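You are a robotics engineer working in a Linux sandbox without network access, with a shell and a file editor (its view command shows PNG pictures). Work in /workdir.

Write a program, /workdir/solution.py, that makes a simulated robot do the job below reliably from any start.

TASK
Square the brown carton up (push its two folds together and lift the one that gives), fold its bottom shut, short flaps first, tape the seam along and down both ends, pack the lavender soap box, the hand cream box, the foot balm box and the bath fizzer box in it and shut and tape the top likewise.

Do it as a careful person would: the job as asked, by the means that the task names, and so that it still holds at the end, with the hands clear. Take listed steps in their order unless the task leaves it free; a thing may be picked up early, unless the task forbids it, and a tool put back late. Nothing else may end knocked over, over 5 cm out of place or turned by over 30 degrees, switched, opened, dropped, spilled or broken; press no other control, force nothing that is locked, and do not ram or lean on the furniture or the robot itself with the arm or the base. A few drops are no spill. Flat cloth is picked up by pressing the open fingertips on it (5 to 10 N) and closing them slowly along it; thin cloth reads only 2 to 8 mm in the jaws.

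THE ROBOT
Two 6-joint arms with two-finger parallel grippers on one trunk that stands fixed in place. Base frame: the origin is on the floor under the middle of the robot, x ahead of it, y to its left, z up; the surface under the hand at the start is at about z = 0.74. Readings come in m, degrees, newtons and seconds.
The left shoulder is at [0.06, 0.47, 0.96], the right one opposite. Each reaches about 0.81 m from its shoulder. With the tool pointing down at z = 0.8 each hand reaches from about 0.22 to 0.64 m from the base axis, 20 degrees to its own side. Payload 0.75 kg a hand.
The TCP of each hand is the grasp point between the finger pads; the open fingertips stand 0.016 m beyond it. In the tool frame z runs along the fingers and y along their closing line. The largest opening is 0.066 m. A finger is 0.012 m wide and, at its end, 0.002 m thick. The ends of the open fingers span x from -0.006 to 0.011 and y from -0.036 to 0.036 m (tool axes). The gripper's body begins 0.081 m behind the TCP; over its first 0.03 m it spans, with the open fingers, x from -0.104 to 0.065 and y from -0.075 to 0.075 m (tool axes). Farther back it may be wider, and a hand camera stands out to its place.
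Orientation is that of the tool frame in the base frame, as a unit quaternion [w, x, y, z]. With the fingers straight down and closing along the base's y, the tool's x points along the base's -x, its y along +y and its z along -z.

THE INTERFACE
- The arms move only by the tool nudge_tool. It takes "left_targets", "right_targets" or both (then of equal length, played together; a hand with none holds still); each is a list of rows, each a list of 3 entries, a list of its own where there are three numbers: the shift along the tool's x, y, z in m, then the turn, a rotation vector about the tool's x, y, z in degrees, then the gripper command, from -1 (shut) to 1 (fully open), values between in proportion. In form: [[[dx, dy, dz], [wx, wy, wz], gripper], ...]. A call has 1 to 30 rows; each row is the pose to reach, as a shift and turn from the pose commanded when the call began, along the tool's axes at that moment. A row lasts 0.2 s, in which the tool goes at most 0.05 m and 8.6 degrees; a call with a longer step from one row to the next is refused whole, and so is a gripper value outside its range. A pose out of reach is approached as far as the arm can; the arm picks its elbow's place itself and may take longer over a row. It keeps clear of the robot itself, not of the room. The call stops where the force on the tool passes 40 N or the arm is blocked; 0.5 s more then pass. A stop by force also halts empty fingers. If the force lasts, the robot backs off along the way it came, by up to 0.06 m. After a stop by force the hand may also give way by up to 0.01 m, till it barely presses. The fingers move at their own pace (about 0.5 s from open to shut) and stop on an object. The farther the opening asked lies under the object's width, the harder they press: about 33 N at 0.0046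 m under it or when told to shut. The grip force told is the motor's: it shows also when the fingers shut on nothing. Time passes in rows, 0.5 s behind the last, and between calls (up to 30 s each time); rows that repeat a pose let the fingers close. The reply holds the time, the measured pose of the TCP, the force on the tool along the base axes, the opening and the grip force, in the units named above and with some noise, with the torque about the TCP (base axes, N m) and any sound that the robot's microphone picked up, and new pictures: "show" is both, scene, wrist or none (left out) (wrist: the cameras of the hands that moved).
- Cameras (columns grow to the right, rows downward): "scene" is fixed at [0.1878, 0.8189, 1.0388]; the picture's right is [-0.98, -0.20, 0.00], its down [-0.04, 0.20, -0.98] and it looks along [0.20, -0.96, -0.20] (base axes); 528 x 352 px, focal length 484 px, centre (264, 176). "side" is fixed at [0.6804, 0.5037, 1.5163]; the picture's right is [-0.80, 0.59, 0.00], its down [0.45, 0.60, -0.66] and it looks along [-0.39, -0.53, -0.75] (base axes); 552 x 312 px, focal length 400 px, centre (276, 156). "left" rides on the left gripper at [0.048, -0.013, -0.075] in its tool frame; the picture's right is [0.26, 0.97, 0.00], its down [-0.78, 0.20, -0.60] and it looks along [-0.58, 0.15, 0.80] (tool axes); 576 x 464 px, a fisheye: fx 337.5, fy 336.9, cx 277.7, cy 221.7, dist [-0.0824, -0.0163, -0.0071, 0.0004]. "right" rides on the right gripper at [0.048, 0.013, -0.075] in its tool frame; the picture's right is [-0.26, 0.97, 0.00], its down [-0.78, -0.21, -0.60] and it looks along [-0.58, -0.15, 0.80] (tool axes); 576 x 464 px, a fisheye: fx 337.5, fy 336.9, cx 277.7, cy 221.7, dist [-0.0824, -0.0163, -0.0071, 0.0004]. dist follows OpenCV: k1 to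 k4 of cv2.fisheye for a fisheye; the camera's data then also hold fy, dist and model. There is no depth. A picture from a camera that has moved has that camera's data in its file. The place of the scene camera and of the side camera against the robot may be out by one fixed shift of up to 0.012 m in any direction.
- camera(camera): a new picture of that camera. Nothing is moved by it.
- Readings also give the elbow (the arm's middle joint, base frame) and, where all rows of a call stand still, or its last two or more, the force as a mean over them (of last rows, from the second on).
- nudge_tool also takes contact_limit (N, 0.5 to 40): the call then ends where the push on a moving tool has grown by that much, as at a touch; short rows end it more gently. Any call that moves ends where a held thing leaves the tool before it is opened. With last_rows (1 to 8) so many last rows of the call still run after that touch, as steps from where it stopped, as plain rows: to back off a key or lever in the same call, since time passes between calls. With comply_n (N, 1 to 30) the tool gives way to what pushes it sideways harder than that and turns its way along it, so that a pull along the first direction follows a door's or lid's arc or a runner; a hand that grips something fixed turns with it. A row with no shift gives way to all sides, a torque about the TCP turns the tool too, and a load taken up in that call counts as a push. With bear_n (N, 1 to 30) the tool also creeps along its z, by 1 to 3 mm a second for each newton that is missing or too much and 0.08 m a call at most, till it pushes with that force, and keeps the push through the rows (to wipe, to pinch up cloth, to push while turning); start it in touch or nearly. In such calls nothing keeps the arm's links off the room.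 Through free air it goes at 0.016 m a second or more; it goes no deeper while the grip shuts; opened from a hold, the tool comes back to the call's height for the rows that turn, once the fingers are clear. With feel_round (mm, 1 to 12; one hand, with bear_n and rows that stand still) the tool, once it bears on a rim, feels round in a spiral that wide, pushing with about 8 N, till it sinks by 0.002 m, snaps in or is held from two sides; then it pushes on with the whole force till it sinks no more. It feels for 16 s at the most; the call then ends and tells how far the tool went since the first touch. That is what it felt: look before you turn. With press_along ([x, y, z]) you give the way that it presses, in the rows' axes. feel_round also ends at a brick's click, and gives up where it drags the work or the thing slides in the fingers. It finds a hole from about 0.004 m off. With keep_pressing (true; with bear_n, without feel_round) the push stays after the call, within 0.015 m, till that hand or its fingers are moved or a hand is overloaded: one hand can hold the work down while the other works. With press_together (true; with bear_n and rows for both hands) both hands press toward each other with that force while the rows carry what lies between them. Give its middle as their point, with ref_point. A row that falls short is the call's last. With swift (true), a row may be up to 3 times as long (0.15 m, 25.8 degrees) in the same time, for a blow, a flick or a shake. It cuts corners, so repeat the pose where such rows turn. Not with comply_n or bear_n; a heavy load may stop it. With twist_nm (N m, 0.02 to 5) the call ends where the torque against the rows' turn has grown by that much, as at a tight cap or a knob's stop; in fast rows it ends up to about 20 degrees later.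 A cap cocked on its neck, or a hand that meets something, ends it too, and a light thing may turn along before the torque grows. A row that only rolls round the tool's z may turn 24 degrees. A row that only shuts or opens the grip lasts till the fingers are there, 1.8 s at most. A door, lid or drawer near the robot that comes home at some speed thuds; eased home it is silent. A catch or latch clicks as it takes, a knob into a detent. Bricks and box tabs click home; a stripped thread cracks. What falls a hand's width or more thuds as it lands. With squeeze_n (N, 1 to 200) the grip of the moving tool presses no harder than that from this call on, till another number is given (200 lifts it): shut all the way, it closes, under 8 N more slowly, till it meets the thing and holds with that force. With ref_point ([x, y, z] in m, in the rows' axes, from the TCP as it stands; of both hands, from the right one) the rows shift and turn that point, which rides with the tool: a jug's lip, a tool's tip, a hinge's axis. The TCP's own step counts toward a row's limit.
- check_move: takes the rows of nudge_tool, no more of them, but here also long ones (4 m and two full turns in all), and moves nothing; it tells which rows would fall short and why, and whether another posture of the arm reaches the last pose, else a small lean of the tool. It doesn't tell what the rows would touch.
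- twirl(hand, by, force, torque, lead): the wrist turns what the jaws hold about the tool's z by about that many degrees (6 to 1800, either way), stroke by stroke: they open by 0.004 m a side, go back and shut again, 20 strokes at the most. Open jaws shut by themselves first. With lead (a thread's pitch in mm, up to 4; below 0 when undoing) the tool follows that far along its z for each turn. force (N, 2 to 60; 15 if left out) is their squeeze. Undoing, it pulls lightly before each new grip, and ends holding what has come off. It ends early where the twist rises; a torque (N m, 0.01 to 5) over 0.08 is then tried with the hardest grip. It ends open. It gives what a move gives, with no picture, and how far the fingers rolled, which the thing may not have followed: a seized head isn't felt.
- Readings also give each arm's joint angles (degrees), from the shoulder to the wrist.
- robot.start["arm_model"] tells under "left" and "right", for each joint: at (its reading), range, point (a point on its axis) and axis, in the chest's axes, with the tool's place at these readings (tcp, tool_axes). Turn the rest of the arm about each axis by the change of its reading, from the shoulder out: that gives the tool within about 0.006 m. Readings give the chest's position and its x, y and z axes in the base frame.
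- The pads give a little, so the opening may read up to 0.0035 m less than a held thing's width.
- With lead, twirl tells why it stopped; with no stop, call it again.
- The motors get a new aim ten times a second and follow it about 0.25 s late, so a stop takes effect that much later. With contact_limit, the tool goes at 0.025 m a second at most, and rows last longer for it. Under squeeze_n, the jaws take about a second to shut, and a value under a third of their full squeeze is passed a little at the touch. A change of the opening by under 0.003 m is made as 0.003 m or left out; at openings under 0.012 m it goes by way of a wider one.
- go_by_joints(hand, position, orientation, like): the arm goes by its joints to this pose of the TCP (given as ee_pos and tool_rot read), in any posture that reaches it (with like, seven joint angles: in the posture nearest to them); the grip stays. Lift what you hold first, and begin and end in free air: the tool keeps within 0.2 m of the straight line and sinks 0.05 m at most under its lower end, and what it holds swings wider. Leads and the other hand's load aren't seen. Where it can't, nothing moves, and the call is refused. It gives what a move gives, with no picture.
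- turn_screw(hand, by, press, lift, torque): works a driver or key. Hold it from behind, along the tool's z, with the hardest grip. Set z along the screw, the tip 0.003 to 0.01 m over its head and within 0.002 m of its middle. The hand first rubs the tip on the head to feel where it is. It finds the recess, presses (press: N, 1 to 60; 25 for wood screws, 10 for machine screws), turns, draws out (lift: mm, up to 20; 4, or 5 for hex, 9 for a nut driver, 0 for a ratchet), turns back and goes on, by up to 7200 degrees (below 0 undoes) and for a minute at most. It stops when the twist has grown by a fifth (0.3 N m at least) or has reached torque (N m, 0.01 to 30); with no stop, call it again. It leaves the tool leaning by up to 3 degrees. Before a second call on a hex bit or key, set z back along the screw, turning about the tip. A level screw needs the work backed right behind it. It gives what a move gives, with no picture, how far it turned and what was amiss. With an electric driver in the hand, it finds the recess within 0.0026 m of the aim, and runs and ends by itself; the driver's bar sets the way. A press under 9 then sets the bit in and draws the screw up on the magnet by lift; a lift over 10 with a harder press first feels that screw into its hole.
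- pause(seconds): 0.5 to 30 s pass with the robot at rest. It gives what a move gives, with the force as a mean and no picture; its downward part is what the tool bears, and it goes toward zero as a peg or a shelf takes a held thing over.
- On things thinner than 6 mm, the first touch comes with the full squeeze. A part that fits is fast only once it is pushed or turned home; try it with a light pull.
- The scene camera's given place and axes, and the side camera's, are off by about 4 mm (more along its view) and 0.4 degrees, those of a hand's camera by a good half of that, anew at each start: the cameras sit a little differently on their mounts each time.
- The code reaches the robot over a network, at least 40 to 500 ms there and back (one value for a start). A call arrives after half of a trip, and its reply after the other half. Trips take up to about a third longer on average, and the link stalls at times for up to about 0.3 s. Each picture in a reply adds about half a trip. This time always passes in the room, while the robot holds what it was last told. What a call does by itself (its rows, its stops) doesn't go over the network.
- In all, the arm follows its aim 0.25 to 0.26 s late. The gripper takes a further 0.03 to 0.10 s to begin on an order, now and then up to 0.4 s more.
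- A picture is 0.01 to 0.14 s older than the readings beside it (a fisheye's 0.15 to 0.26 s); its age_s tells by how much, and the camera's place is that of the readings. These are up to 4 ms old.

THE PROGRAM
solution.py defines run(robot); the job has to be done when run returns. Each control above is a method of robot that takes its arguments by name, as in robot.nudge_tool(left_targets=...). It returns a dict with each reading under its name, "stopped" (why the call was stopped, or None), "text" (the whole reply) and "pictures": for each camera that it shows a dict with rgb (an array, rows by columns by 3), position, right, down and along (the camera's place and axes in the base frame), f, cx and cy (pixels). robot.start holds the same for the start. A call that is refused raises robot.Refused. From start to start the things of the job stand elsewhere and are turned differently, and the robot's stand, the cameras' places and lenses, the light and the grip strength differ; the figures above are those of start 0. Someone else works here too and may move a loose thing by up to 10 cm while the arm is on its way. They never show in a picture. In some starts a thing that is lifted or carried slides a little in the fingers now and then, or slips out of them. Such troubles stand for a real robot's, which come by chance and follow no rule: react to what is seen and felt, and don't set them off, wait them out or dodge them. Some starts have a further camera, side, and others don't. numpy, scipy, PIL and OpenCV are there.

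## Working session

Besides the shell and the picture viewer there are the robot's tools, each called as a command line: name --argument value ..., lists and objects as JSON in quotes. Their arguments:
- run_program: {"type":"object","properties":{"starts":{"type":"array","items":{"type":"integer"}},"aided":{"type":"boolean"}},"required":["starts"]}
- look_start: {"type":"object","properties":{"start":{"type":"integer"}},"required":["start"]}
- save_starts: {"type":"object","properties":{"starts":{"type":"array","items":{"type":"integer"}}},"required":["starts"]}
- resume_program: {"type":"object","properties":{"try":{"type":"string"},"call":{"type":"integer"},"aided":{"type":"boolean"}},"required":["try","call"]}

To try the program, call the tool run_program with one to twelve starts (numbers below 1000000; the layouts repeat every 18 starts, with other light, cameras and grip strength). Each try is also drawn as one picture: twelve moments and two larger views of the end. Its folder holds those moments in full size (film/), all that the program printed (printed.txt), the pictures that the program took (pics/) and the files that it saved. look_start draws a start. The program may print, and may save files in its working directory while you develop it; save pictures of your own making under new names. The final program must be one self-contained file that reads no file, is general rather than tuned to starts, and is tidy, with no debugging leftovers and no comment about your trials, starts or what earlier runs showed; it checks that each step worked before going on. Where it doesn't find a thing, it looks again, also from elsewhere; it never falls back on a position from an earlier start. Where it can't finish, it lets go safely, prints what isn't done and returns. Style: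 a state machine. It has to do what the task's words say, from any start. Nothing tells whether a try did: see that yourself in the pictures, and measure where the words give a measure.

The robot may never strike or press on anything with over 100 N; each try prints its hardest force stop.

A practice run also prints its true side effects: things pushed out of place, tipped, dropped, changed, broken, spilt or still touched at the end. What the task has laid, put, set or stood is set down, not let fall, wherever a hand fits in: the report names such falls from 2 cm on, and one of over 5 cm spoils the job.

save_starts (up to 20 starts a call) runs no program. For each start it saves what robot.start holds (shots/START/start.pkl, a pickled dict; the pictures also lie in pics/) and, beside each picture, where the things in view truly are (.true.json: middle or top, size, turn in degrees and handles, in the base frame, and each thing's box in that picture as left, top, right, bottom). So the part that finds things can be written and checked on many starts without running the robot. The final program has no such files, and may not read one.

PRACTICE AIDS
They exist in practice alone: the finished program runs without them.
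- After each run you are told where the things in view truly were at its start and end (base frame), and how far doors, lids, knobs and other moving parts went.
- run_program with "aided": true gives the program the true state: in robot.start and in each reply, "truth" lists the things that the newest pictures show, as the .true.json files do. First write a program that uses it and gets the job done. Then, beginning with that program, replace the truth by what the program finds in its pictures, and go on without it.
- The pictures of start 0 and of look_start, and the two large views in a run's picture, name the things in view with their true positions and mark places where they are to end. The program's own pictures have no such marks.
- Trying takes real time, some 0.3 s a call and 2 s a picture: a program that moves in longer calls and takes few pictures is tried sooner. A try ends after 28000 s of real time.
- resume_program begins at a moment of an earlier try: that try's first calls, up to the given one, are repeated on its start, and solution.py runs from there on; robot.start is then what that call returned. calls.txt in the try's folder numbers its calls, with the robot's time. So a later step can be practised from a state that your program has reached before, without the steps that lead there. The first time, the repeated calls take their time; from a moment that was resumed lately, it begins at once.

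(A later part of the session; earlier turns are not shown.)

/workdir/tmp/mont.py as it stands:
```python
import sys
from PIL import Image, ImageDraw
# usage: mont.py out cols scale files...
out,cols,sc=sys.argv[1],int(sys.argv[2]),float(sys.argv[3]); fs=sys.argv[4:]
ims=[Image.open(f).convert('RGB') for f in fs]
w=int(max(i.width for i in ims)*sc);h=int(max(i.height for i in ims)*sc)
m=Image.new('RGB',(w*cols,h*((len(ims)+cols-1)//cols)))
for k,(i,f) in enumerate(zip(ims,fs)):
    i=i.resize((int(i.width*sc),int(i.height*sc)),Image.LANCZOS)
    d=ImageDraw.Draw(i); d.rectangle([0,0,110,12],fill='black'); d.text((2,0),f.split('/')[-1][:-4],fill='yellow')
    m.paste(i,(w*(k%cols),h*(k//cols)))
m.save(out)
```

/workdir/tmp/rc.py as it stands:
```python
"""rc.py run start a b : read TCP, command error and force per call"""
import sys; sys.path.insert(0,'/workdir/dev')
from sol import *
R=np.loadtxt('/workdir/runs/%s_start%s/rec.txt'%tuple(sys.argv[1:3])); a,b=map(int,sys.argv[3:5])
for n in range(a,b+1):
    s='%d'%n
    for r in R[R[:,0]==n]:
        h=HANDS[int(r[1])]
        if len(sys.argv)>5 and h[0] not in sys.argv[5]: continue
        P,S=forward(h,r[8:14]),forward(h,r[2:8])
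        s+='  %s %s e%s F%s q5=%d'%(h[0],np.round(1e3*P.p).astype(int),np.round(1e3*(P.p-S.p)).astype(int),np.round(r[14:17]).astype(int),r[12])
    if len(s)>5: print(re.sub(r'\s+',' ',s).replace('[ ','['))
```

```bash
cd /workdir && grep -n "def overload" -A8 tmp/solution_087.py; grep -n "def amended" -A3 tmp/solution_087.py; cat src/25_space.py | sed -n 1,153p
```

```text
273:    def overload(self):
274-        """How much less to press down before dragging: near its shoulder the arm is stiff, and the force then varies much."""
275-        reach = np.linalg.norm((self.target.p - SHOULDER[self.hand])[:2])
276-        return vec(0, 0, np.clip(self.force[2] - 4 - 45 * reach, 0, 16) / 1.35)
277-
278-    def pushing(self, pose):
279-        """The pose to ask for so that the tool pushes as a touch demands."""
280-        q = self.solve(pose, self.q) if isinstance(pose, Touch) else None
281-        return pose if q is None else self.place(q + self.give(q, pose.force, pose.point))
107:    def amended(self, shift=0.0, force=0.0):
108-        return Touch(Pose(), self.point, self.R, self.at + shift, self.force + force)
109-
110-


# --------------------------------------------------------------- free space

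def block_points(low, high, spacing=0.025):
    """Points on the faces of a block."""
    axes = [np.linspace(a, b, 2 + int((b - a) / spacing)) for a, b in zip(low, high)]
    points = np.stack(np.meshgrid(*axes), -1).reshape(-1, 3)
    return points[np.any((points == low) | (points == high), axis=1)]


def corners_of(low, high):
    return np.array(list(product(*zip(low, high))), float)


class Block:
    """An obstacle: a block between two corners in a frame."""

    def __init__(self, frame, low, high):
        self.to_local, self.low, self.high = frame.inv(), np.array(low, float), np.array(high, float)

    def distance(self, points):
        local = self.to_local @ points
        beyond = np.maximum(self.low - local, local - self.high)
        return (np.linalg.norm(np.maximum(beyond, 0), axis=-1) + np.minimum(beyond.max(-1), 0)).min()


class Stand(Block):
    """The robot's own stand, from which its controller keeps the hands a centimetre away."""

    def distance(self, points):
        distance = super().distance(points)
        return min(distance, 3 * (distance - 0.01))


TABLE_TOP = Block(Pose(), (-1, -2, 0), (2, 2, TABLE))
STAND = Stand(Pose(), (-0.4, -0.62, 0), (0.165, 0.62, 0.83))
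HAND_BODY = np.vstack([block_points(*corners) for corners in (
    ((-0.017, -0.075, -0.1), (0.026, 0.075, -0.072)), ((0.03, -0.022, -0.085), (0.065, 0.022, -0.065)),
    ((-0.104, -0.03, -0.125), (-0.05, 0.03, -0.083)), ((-0.035, -0.035, -0.2), (0.035, 0.035, -0.1)))])


def hand_points(opening):
    """Points on a hand with its fingers this far apart, in the tool frame."""
    finger = [(x, side * (opening / 2 + y), z)
              for t in np.linspace(0, 1, 4) for x in (-0.002 - 0.023 * t, 0.010 + 0.022 * t)
              for y in (0, 0.002 + 0.022 * t) for z in [0.016 - 0.066 * t] for side in (-1, 1)]
    return np.vstack([finger, HAND_BODY])


def limb_points(arm, q):
    """Points on the middle line of the upper arm and the forearm."""
    elbow, wrist, _ = links(arm.hand, q)
    t = np.linspace(0, 1, 8)[:, None]
    return np.vstack([SHOULDER[arm.hand] + t[3:] * (elbow - SHOULDER[arm.hand]), elbow + t * (wrist - elbow)])


class Space:
    """What one arm, with what it carries, has to keep clear of."""

    def __init__(self, arm, blocks, points, other=None):
        self.arm, self.blocks, self.points = arm, blocks, points
        self.other = other and (cKDTree(other.target @ np.vstack([hand_points(other.opening), other.load])),
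                                cKDTree(limb_points(other, other.q)))

    def room(self, q):
        """The least distance to anything at these joint angles."""
        hand, limbs = self.arm.place(q) @ self.points, limb_points(self.arm, q)
        if joint_margin(q) < 3 or (limbs[-1] - SHOULDER[self.arm.hand])[:2] @ cos_sin(q[0]) < 0.08:
            return -1.0
        gaps = [min(block.distance(hand), block.distance(limbs) - 0.035) for block in self.blocks]
        gaps.append(np.hypot(*(hand[hand[:, 2] < 1.05] - SHOULDER[self.arm.hand])[:, :2].T).min(initial=1) - 0.09)
        gaps.append(np.linalg.norm(hand[::4, None] - limbs[None, :4], axis=-1).min() - 0.05)
        gaps.append((q[2] - STRETCHED_ELBOW) / 500)
        if self.other:
            for tree, thick in zip(self.other, (0.015, 0.05)):
                gaps += [tree.query(hand)[0].min() - thick, tree.query(limbs)[0].min() - thick - 0.035]
        return min(gaps)

    def passable(self, a, b, margins):
        """Whether the way by the joints from a to b keeps margins that may be less near its two ends."""
        count = 2 + int(np.abs(b - a).max() / 3)
        for t in sorted(np.linspace(0, 1, count), key=lambda t: abs(t - 0.5)):
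            steps = np.array([t, 1 - t]) * (count - 1)
            if self.room(a + t * (b - a)) < min(0.025, *(np.array(margins) + 0.002 * steps)):
                return False
        return True

    def route(self, goal):
        """Postures that lead to the goal, or None."""
        arm, start = self.arm, self.arm.q

        def leaving(q, back, height):
            """Draw back along the fingers, then go up."""
            drawn = arm.place(q) @ Pose((0, 0, -back))
            return [arm.solve(drawn, q), arm.solve(drawn.shifted(0, 0, height), q)]

        exits = ((0, 0), (0, 0.05), (0.03, 0), (0, 0.12), (0.03, 0.08), (0, 0.2))
        outs, ins = ([leaving(q, *exit) for exit in exits] for q in (start, goal))
        ways = [a + b[::-1] for a in outs for b in ins]
        ways += [outs[RANDOM.integers(5)] + [(start + goal) / 2 + RANDOM.normal(0, 22, 6) - (0, 20, 0, 0, 0, 0)]
                 + ins[RANDOM.integers(5)][::-1] for _ in range(200)]
        for way in ways:
            if any(q is None for q in way):
                continue
            stops = [start] + [q for q, before in zip(way + [goal], [start] + way) if np.abs(q - before).max() > 0.2]
            margins = [min(0.025, self.room(q) - 0.003) for q in stops]
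            if min(margins) >= min(margins[0], margins[-1], 0.012) and all(
                    self.passable(*stops[i:i + 2], margins[i:i + 2]) for i in range(len(stops) - 1)):
                return stops[1:] or [goal]
        return None


def comfort(track):
    """How well postures keep off the joints' stops, a stretched elbow and a straight or whirling wrist: under 0 is too near."""
    if any(q is None or q[4] * track[0][4] < 0 for q in track):
        return -1.0
    whirl = np.abs(np.diff(track, axis=0)).max(initial=0)
    return min((80 - whirl) / 20, *(min((joint_margin(q) - 6) / 6, (q[2] - STRETCHED_ELBOW - 8) / 16, (abs(q[4]) - 9) / 8) for q in track))


def best_track(arm, poses, least=0.0):
    """The joint angles through a row of poses in the better of the wrist's two postures; None if neither will do."""
    q, tracks = arm.solve(poses[0]), []
    if q is None:
        return None
    for near in sorted((q, np.r_[q[:3], wrap(q[3] + 180), -q[4], wrap(q[5] + 180)]), key=lambda q: abs(q[3])):
        track = []
        for pose in poses:
            near = arm.solve(pose, near)
            if near is None:
                return None
            track.append(near)
        if comfort(track) >= least:
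            tracks.append(track)
    return max(tracks, key=lambda track: min(comfort(track), 1) - np.abs(track)[:, 3].max() / 90, default=None)


def by_distance(places, origin):
    return sorted(places, key=lambda place: np.linalg.norm(place.p - origin.p) + 0.002 * abs(wrap(place.yaw - origin.yaw)))


def easiest(options, ease):
    """The first option with an ease of 1 or more, else the one with the most; None if none is over 0."""
    best, most = None, 0
    for option in options:
        value = ease(option)
        if value >= 1:
            return option
        if value > most:
            best, most = option, value
    return best
```

```bash
cd /workdir && cat src/62_boxes.py | sed -n 1,75p; ls runs/088_start24/pics | grep left | tr '\n' ' '
```

```text
# --------------------------------------------------------------- the boxes
# A box's frame lies in the middle of its underside, x along its length. It is gripped across its width.
# seat: x, y and yaw in the carton; lean: about its length, away from a near wall; rake: of the hand toward its end.

def is_pink(r, g, b):
    return np.minimum(np.minimum(r - g, r - b) - 0.05, b - g + 0.005) / 0.03


def is_purple(r, g, b):
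    return np.minimum(np.minimum(r - g - 0.01, b - g - 0.02), b - r + 0.015) / 0.02


def is_green(r, g, b):
    return np.minimum(g - r - 0.09, g - b - 0.04) / 0.03


def is_yellow(r, g, b):
    return np.minimum(g - b - 0.15, r - g + 0.02) / 0.04


Box = namedtuple("Box", "size tint seat lean rake depth")
BOXES = {"lavender soap box": Box(vec(0.082, 0.054, 0.03), is_purple, (-0.059, 0.022, 90), -21, 7, 0.015),
         "hand cream box": Box(vec(0.115, 0.036, 0.034), is_pink, (0, -0.045, 0), 17, 10, 0.012),
         "foot balm box": Box(vec(0.072, 0.044, 0.028), is_green, (0.06, 0.021, 90), 21, 7, 0.015),
         "bath fizzer box": Box(vec(0.052, 0.052, 0.05), is_yellow, (0.003, 0.021, 90), 0, 7, 0.016)}


def box_grasp(box):
    return placed(FINGERTIP, aim(0) @ rot_y(-box.rake), (0, 0, box.size[2] - box.depth))


def box_opening(box):
    return min(OPEN, box.size[1] + 0.024)


def picking_plans(place, box):
    """The ways to come down on a box."""
    grasps = [moved(place, 0, 0, turn) @ box_grasp(box) for turn in range(0, 360, 90 if box.size[0] == box.size[1] else 180)]
    return [[("left", hand_points(box_opening(box)), [grasp.shifted(0, 0, 0.08), grasp])] for grasp in grasps]


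def box_seat(rim, box):
    """The tool pose that sets a box's lower edge down just over the carton's floor."""
    x, y, yaw = box.seat
    edge = vec(0, np.sign(box.lean) * box.size[1] / 2, 0)
    return rim @ placed(edge, rot_z(yaw) @ rot_x(-box.lean), vec(x, y, FLOOR + 0.003) + rot_z(yaw) @ edge) @ box_grasp(box)


def box_block(box):
    return box.size * (-0.5, -0.5, 0), box.size * (0.5, 0.5, 1)


def spot_box(views, box, near, reach, table):
    """The place within reach where most of a box's colour shows, and how much of it."""
    grid = plan_grid(on_table(*near[:2], 0), reach, 0.005, 0.7 * box.size[2])
    tinted = sum(view.sample(np.maximum(view.evidence(box.tint), 0), grid) for view in views)
    seen = sum(view.sample(view.clear, grid).astype(float) for view in views)
    in_front = grid[..., 0] < np.interp(grid[..., 1], table.ys, table.far) - 0.02
    amount = cv2.GaussianBlur(in_front * tinted / np.maximum(seen, min(2, len(views))), (0, 0), 3)
    return grid[np.unravel_index(amount.argmax(), amount.shape)], amount.max()


def match_top(views, box, near, reach, turns):
    """The place near a given one where a box's top best fits the edges and colours in the views, and a score up to 1."""
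    length, width = np.round(500 * box.size[:2]).astype(int)
    grid = plan_grid(near, reach + 0.001 * np.hypot(length, width) + 0.006, 0.001, box.size[2])
    plans = [np.dstack([np.sqrt(view.sample(view.colours(), grid)), view.sample(view.clear, grid)]) for view in views]
    tint = np.mean([view.sample(np.maximum(view.evidence(box.tint), 0), grid) for view in views], axis=0)
    middle, span, best = len(grid) // 2, int(1000 * reach), (None, -1)

    def turned(image):
        return cv2.warpAffine(image, cv2.getRotationMatrix2D((middle, middle), turn, 1), image.shape[:2])

000_left.json 000_left.png 003_left.json 003_left.png 009_left.json 009_left.png 015_left.json 015_left.png 074_left.json 074_left.png 079_left.json 079_left.png 083_left.json 083_left.png 087_left.json 087_left.png 091_left.json 091_left.png 094_left.json 094_left.png 098_left.json 098_left.png 102_left.json 102_left.png 107_left.json 107_left.png 110_left.json 110_left.png 114_left.json 114_left.png 133_left.json 133_left.png 136_left.json 136_left.png 139_left.json 139_left.png 143_left.json 143_left.png 146_left.json 146_left.png 149_left.json 149_left.png 153_left.json 153_left.png 156_left.json 156_left.png 159_left.json 159_left.png 163_left.json 163_left.png 166_left.json 166_left.png 169_left.json 169_left.png 192_left.json 192_left.png 195_left.json 195_left.png 198_left.json 198_left.png 201_left.json 201_left.png 205_left.json 205_left.png 208_left.json 208_left.png 240_left.json 240_left.png 247_left.json 247_left.png 254_left.json 254_left.png 291_left.json 291_left.png 294_left.json 294_left.png 297_left.json 297_left.png 334_left.json 334_left.png 338_left.json 338_left.png 344_left.json 344_left.png 
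```

```bash
cd /workdir && sed -n 75,110p src/62_boxes.py; cd runs/088_start24; sed -n 96,145p calls.txt | cut -c1-100 | awk '{printf "%s; ", $0}' | cut -c1-1500; cd pics; python3 /workdir/tmp/mont.py /workdir/tmp/m.png 3 0.6 133_left.png 136_left.png 139_left.png 143_left.png 146_left.png 149_left.png 153_left.png 156_left.png 159_left.png
```

```text
    def window(image, size, dx=0, dy=0):
        return cv2.blur(image, size)[middle + dy - span:middle + dy + span + 1, middle + dx - span:middle + dx + span + 1]

    for turn in turns:
        sides = np.zeros((2, 4, 2 * span + 1, 2 * span + 1))
        for plan in map(turned, plans):
            seen = cv2.erode((plan[..., 3] > 0.99).astype(np.float32), np.ones((3, 3)))
            for k, (dx, dy, size, run) in enumerate(((1, 0, (1, 2 * width - 5), length), (0, 1, (2 * length - 5, 1), width))):
                step = cv2.blur(cv2.Sobel(plan[..., :3], -1, dx, dy), (1 + 8 * dy, 1 + 8 * dx))
                edge = np.tanh(np.linalg.norm(step, axis=2) / 9) * seen
                for row, image in zip(sides, (edge, seen)):
                    row[2 * k:2 * k + 2] += [window(image, size, s * run * dx, s * run * dy) for s in (-1, 1)]
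        score = np.sqrt((sides[0] + 0.03) / (sides[1] + 0.15)).mean(0) ** 2
        score *= 0.5 + 0.5 * np.tanh(window(turned(tint), (2 * length + 1, 2 * width + 1)) / 0.15)
        if score.max() > best[1]:
            row, column = np.unravel_index(score.argmax(), score.shape)
            best = near @ Pose(R=rot_z(turn)) @ Pose((0.001 * (column - span), 0.001 * (row - span), 0)), score.max()
    return best


def find_box(views, box, near, reach, table):
    """A box's place on the tray or the table and a score, or (None, 0) where its colour doesn't show."""
    spot, amount = spot_box(views, box, near, reach, table)
    if amount < 0.05:
        return None, 0
    rough = match_top(views, box, Pose((*spot[:2], TABLE + TRAY_FLOOR)), 0.025 + 0.4 * box.size[0], range(-90, 90, 5))[0]
    return match_top(views, box, rough, 0.005, range(-4, 5))


def packing_plan(rim):
    return [("left", hand_points(OPEN), [box_seat(rim, box).shifted(0, 0, 0.12), box_seat(rim, box)]) for box in BOXES.values()]
96 204.0 s nudge_tool; 97 209.1 s nudge_tool; 98 210.9 s nudge_tool; 99 212.0 s nudge_tool; 100 216.1 s nudge_tool; 101 217.6 s nudge_tool; 102 219.7 s nudge_tool; 103 221.2 s nudge_tool; 104 222.2 s go_by_joints; 105 224.1 s nudge_tool; 106 225.3 s pause; 107 225.5 s camera; 108 228.2 s nudge_tool; 109 229.4 s pause; 110 229.6 s camera; 111 231.2 s nudge_tool; 112 232.4 s pause; 113 232.6 s camera; 114 235.4 s nudge_tool; 115 236.6 s pause; 116 236.7 s camera; 117 238.8 s nudge_tool; 118 239.9 s pause; 119 240.1 s camera; 120 242.8 s nudge_tool; 121 243.9 s pause; 122 244.1 s camera; 123 247.9 s nudge_tool; 124 249.1 s pause; 125 249.2 s camera; 126 252.3 s nudge_tool; 127 253.5 s pause; 128 253.7 s camera; 129 256.7 s nudge_tool; 130 257.9 s pause; 131 258.1 s camera; 132 261.4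 s nudge_tool; 133 262.6 s pause; 134 262.8 s camera; 135 265.4 s nudge_tool; 136 266.6 s pause; 137 266.8 s camera; 138 268.8 s nudge_tool; 139 270.0 s pause; 140 270.2 s camera; 141 270.5 s camera; 142 271.9 s pause; 143 273.2 s nudge_tool; 144 274.5 s nudge_tool; 145 275.8 s nudge_tool; 
```

View /workdir/tmp/m.png

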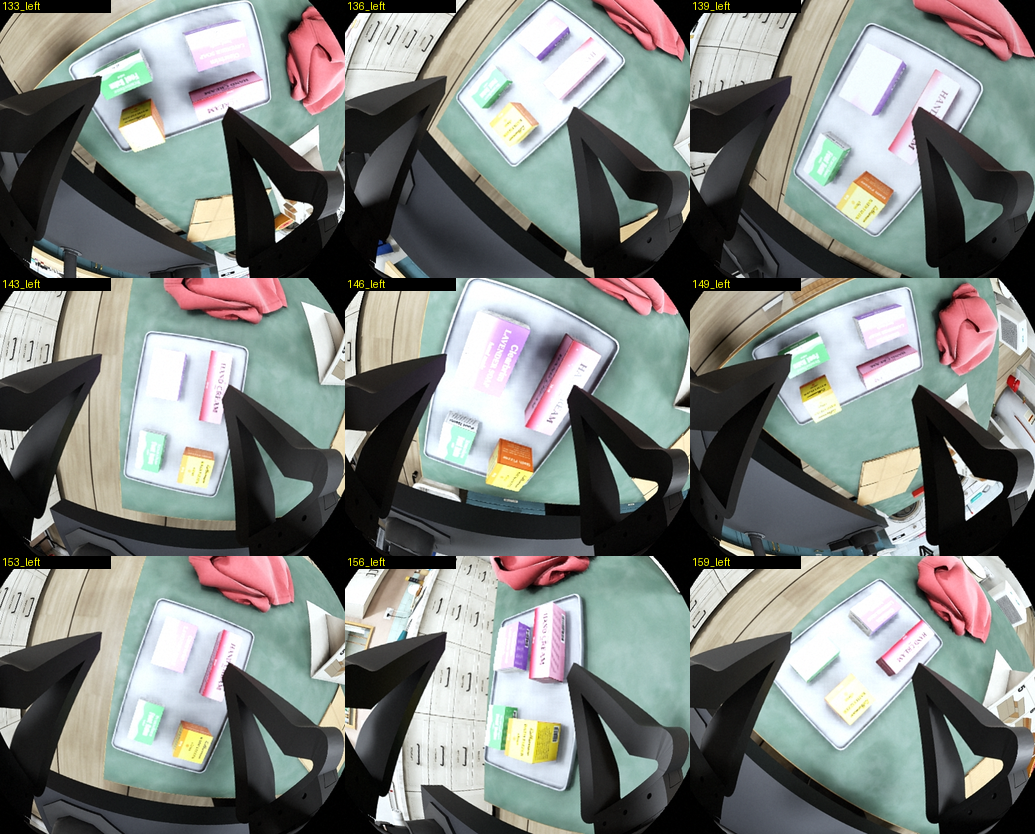

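```bash
cd /workdir && cat src/40_flat.py | sed -n 1,99p; cat tmp/ed.py
```

```text
# --------------------------------------------------------- the flat carton
# Its frame lies on the table under the middle of the front wall, which faces down. x runs from the near fold
# (front wall to left wall) to the far fold (right wall to back wall); the bottom flaps lie toward -y.

LENGTH, WIDTH, FLAP, BOARD = 0.2, 0.14, 0.07, 0.0035
NEAR_FOLD, FAR_FOLD, FLAT_TOP = -0.1, 0.239, 0.0125
FLAT_MIDDLE = vec(0.0695, 0, FLAT_TOP)
FLAT_BLOCK = ((NEAR_FOLD, -0.121, 0), (FAR_FOLD, 0.121, FLAT_TOP))


def flat_edges():
    """Points on the upper layer's edges, their outward normals, and which of them lie on the slots."""
    lines = [((-0.1, -0.042), (-0.1, 0.042), (-1, 0), False), ((0.239, -0.046), (0.239, 0.046), (1, 0), False)]
    for s in (1, -1):
        lines += [((-0.09, s * 0.1175), (0.03, s * 0.1175), (0, s), False),
                  ((0.048, s * 0.121), (0.23, s * 0.121), (0, s), False),
                  ((-0.097, s * 0.056), (-0.097, s * 0.112), (-1, 0), False),
                  ((0.236, s * 0.056), (0.236, s * 0.115), (1, 0), False),
                  ((0.0364, s * 0.056), (0.0364, s * 0.112), (1, 0), True),
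                  ((0.0418, s * 0.056), (0.0418, s * 0.115), (-1, 0), True)]
    points, outward, slot = [], [], []
    for a, b, normal, is_slot in lines:
        for x, y in np.linspace(a, b, int(np.hypot(b[0] - a[0], b[1] - a[1]) / 0.006)):
            points.append((x, y, np.interp(x, (-0.1, 0.039), (0.0075, FLAT_TOP))))
            outward.append((*normal, 0))
            slot.append(is_slot)
    return np.array(points), np.array(outward, float), np.array(slot)


def spot_flat(view, near=(0.4, -0.2), reach=0.42):
    """The flat carton's rough place, in either of its two senses, and how well it shows."""
    grid = plan_grid(on_table(*near[:2], 0), reach, 0.005, FLAT_TOP)
    place, score = match_plan(view.sample(view.evidence(is_card), grid), grid,
                              [corners_of(*FLAT_BLOCK) - FLAT_MIDDLE], range(-180, 0, 3))
    return place @ Pose((-FLAT_MIDDLE[0], 0, 0)), score


def camera_over_flat(view, guess):
    """Fit the camera to the flat carton's edges. Returns its pose in the carton's frame and the edge points that fit."""
    points, outward, slot = flat_edges()
    image, start, x = view.colours()[..., 0], guess.inv() @ view.pose, np.zeros(6)

    def pose(x):
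        return Pose(start.p + x[3:], from_rotvec(x[:3]) @ start.R)

    def misfit(x):
        across = ((view.project(points[used], pose(x)) - found[used]) * normal[used]).sum(1)
        return np.r_[across, x[:3] / 6, x[3:] / 0.03]

    for span in (20, 14, 8, 8, 4, 3, 3):
        pixels = view.project(points, pose(x))
        normal = unit(view.project(points + 0.001 * outward @ rot_z(-90), pose(x)) - pixels)[:, ::-1] * (-1, 1)
        found, used = find_edges(view, image, pixels, normal, span, 12)
        used &= ~slot | (span < 6)
        x = least_squares(misfit, x, loss="soft_l1", f_scale=span / 8, max_nfev=12).x
    fits = np.zeros(len(points), bool)
    fits[used] = np.abs(misfit(x)[:-6]) < 1.2
    return pose(x), fits


def sight_flat(view, near):
    """The camera's pose in the flat carton's frame, or None where the picture doesn't show enough of it."""
    _, outward, slot = flat_edges()
    guess = spot_flat(view, near @ FLAT_MIDDLE, 0.31)[0]
    seen = [camera_over_flat(view, place) for place in (guess, guess @ Pose((2 * FLAT_MIDDLE[0], 0, 0), rot_z(180)))]
    pose, fits = max(seen, key=lambda s: s[1].sum() + 3 * s[1][slot].sum())
    sides = [(fits & ~slot & (outward @ n > 0.5)).sum() for n in ((1, 0, 0), (-1, 0, 0), (0, 1, 0), (0, -1, 0))]
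    return pose if fits.sum() > 85 and fits[slot].sum() > 8 and sorted(sides)[1] > 6 else None


# ---------------------------------------------------------------- the tray
# Its frame lies on the table under its middle, x along its length.

TRAY_FLOOR = 0.004
TRAY_BLOCK = ((-0.145, -0.095, 0), (0.145, 0.095, 0.012))
TRAY_SHAPE = np.array([(sx * (x + 0.012 * c), sy * (y + 0.012 * s), z)
                       for x, y, z in ((0.133, 0.083, 0.0105), (0.126, 0.076, 0))
                       for c, s in map(cos_sin, (0, 45, 90)) for sx in (-1, 1) for sy in (-1, 1)])


def spot_tray(view, near=(0.42, 0.2), reach=0.4):
    """The tray's rough place and how well it shows."""
    grid = plan_grid(on_table(*near[:2], 0), reach, 0.005, 0.008)
    return match_plan(view.sample(view.evidence(is_grey), grid), grid, [TRAY_SHAPE], range(0, 180, 3))


def sight_tray(view, near):
    """The camera's pose in the tray's frame, or None where the picture doesn't show enough of it."""
    guess = spot_tray(view, near.p, 0.28)[0]
    guess = guess @ Pose(R=rot_z(180 * (abs(wrap(guess.yaw - near.yaw)) > 90)))

    def place(x):
        return guess @ Pose(x[:3], from_rotvec(x[3:]))

    x, share, count = fit_outline([view], is_not_mat, lambda x: [place(x) @ TRAY_SHAPE],
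                                  vec(0.03, 0.03, 0.03, 6, 6, 6), crisp=False)
    return place(x).inv() @ view.pose if share > 0.62 and share * count > 85 else None
def sub(f,a,b,n=1):
    import glob
    f=glob.glob('/workdir/src/%s*'%f)[0] if not f.startswith('/') else f
    s=open(f).read(); assert s.count(a)==n,(f,a,s.count(a)); open(f,'w').write(s.replace(a,b))
def between(f,a,b,new):
    "replace from the start of a up to the start of b"
    import glob
    f=glob.glob('/workdir/src/%s*'%f)[0] if not f.startswith('/') else f
    s=open(f).read(); assert s.count(a)==1,(f,a,s.count(a)); i=s.index(a); j=s.index(b,i+1) if b else len(s); open(f,'w').write(s[:i]+new+s[j:])
```

```bash
cd /workdir && sed -n 198,212p runs/088_start24/calls.txt | tr '\n' ';'; echo; sed -n 240,254p runs/088_start24/calls.txt | tr '\n' ';'; echo; python3 tmp/rc.py 088 24 196 210; grep -n "def viewing_postures" -A45 src/50_views.py
```

```text
198 374.5 s pause;199 375.4 s go_by_joints;200 379.4 s nudge_tool;201 380.7 s nudge_tool;202 382.3 s go_by_joints;203 385.2 s nudge_tool;204 386.7 s nudge_tool;205 391.0 s nudge_tool;206 392.2 s pause;207 392.4 s camera;208 394.9 s nudge_tool;209 396.1 s pause;210 396.3 s camera;211 410.2 s nudge_tool;212 411.3 s pause;
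240 462.8 s pause;241 466.4 s nudge_tool;242 467.3 s nudge_tool;243 469.6 s nudge_tool;244 470.8 s pause;245 471.0 s camera;246 477.7 s nudge_tool;247 480.0 s nudge_tool;248 481.2 s pause;249 481.4 s camera;250 488.1 s nudge_tool;251 490.9 s nudge_tool;252 493.8 s nudge_tool;253 495.4 s nudge_tool;254 496.6 s pause;
196 l [372 -1 879] e[-4 4 -12] F[0 -1 -2] q5=24 r [375 -232 884] e[-13 6 92] F[1 1 -3] q5=32
198 l [372 -2 880] e[-4 4 -11] F[0 -1 -3] q5=25 r [375 -232 885] e[-8 0 -9] F[1 0 -4] q5=32
199 l [372 -1 879] e[-5 5 -12] F[3 -4 -1] q5=25 r [375 -232 885] e[-8 0 -9] F[0 0 -4] q5=32
200 l [299 409 1055] e[-74 412 162] F[4 -1 2] q5=92 r [376 -232 886] e[-7 0 -8] F[0 1 -3] q5=32
201 l [298 410 1056] e[2 -2 -4] F[3 0 0] q5=92 r [376 -232 887] e[-7 0 -8] F[2 2 -3] q5=32
202 l [298 410 1055] e[2 -2 -4] F[3 -2 1] q5=92 r [375 -234 885] e[-8 -1 -9] F[1 1 0] q5=32
203 l [298 410 1055] e[1 -2 -4] F[3 -1 0] q5=92 r [305 -444 1055] e[-70 -212 164] F[1 0 -3] q5=89
204 l [297 410 1055] e[1 -2 -5] F[2 -1 2] q5=92 r [305 -445 1055] e[-1 2 -7] F[0 1 -4] q5=89
205 l [242 -34 965] e[-55 -446 -95] F[-2 5 1] q5=63 r [305 -445 1056] e[-1 2 -6] F[1 0 -2] q5=89
206 l [242 -35 966] e[-1 4 -6] F[-2 4 0] q5=63 r [305 -445 1057] e[-1 2 -6] F[1 0 -1] q5=89
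208 l [242 -35 966] e[-1 3 -6] F[-2 2 1] q5=63 r [297 -288 1031] e[-9 159 -31] F[-3 -1 -2] q5=96
209 l [242 -35 966] e[-1 3 -6] F[0 2 0] q5=63 r [297 -287 1032] e[-1 -3 -5] F[-3 -1 -1] q5=96
13:def viewing_postures(space, points, distances, count, share=0.62):
14-    """Postures, drawn at random, from which a hand's camera sees at least a share of these points."""
15-    arm, lens, found = space.arm, space.arm.lens, []
16-    middle = (points.min(0) + points.max(0)) / 2
17-    for _ in range(9000):
18-        R = aim(RANDOM.uniform(-180, 180), RANDOM.uniform(0, 80), RANDOM.uniform(-180, 180))
19-        sight = R @ lens.mount.R @ unit(vec(RANDOM.uniform(-0.1, 0.1), RANDOM.uniform(-0.3, 0.05), 1))
20-        pose = placed(lens.mount.p, R, middle - sight * RANDOM.uniform(*distances))
21-        q = arm.solve(pose) if sight[2] < -0.6 else None
22-        if q is None or q[2] < 35 or not 20 < q[4] < 112 or abs(q[3]) > 85:
23-            continue
24-        if lens.shows(lens.project(points, pose @ lens.mount)).mean() >= share and space.room(q) > 0.03:
25-            found.append(q)
26-            if len(found) == count:
27-                break
28-    return found
29-
30-
31-def telling_tour(space, postures, count):
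32-    """Those of the postures that tell most about the arm's errors, in an order that can be travelled."""
33-    arm = space.arm
34-
35-    def slopes(q):
36-        exact = true_camera(arm.hand, q, arm.lens.mount, np.zeros(15))
37-        off = [true_camera(arm.hand, q, arm.lens.mount, e) @ exact.inv() for e in 0.01 * np.diag(ERROR_SPREAD)]
38-        middle = exact @ vec(0, 0, 0.27)
39-        return 100 * np.array([np.r_[(o @ middle - middle) / 0.0008, to_rotvec(o.R) / 0.2] for o in off])
40-
41-    gains = [s @ s.T for s in map(slopes, postures)]
42-    known, last, tour = np.eye(15), arm.q, []
43-    for _ in range(count):
44-        worth = [np.linalg.slogdet(known + g)[1] - np.abs(q - last).max() / 300 for g, q in zip(gains, postures)]
45-        best = next((i for i in np.argsort(worth)[::-1] if space.passable(last, postures[i], (0, 0))), None)
46-        if best is None:
47-            break
48-        known, last = known + gains.pop(best), postures.pop(best)
49-        tour.append(last)
50-    return tour
51-
52-
53-def fit_errors(sightings):
54-    """Both arms' errors by hand, the places by name, and each sighting's misfit."""
55-    first = {s.place: true_camera(*s[:3], np.zeros(15)) @ s.camera.inv() for s in sightings}
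56-    aims = [s.camera @ vec(0, 0, 0.27) for s in sightings]
57-
58-    def unpack(x):
```

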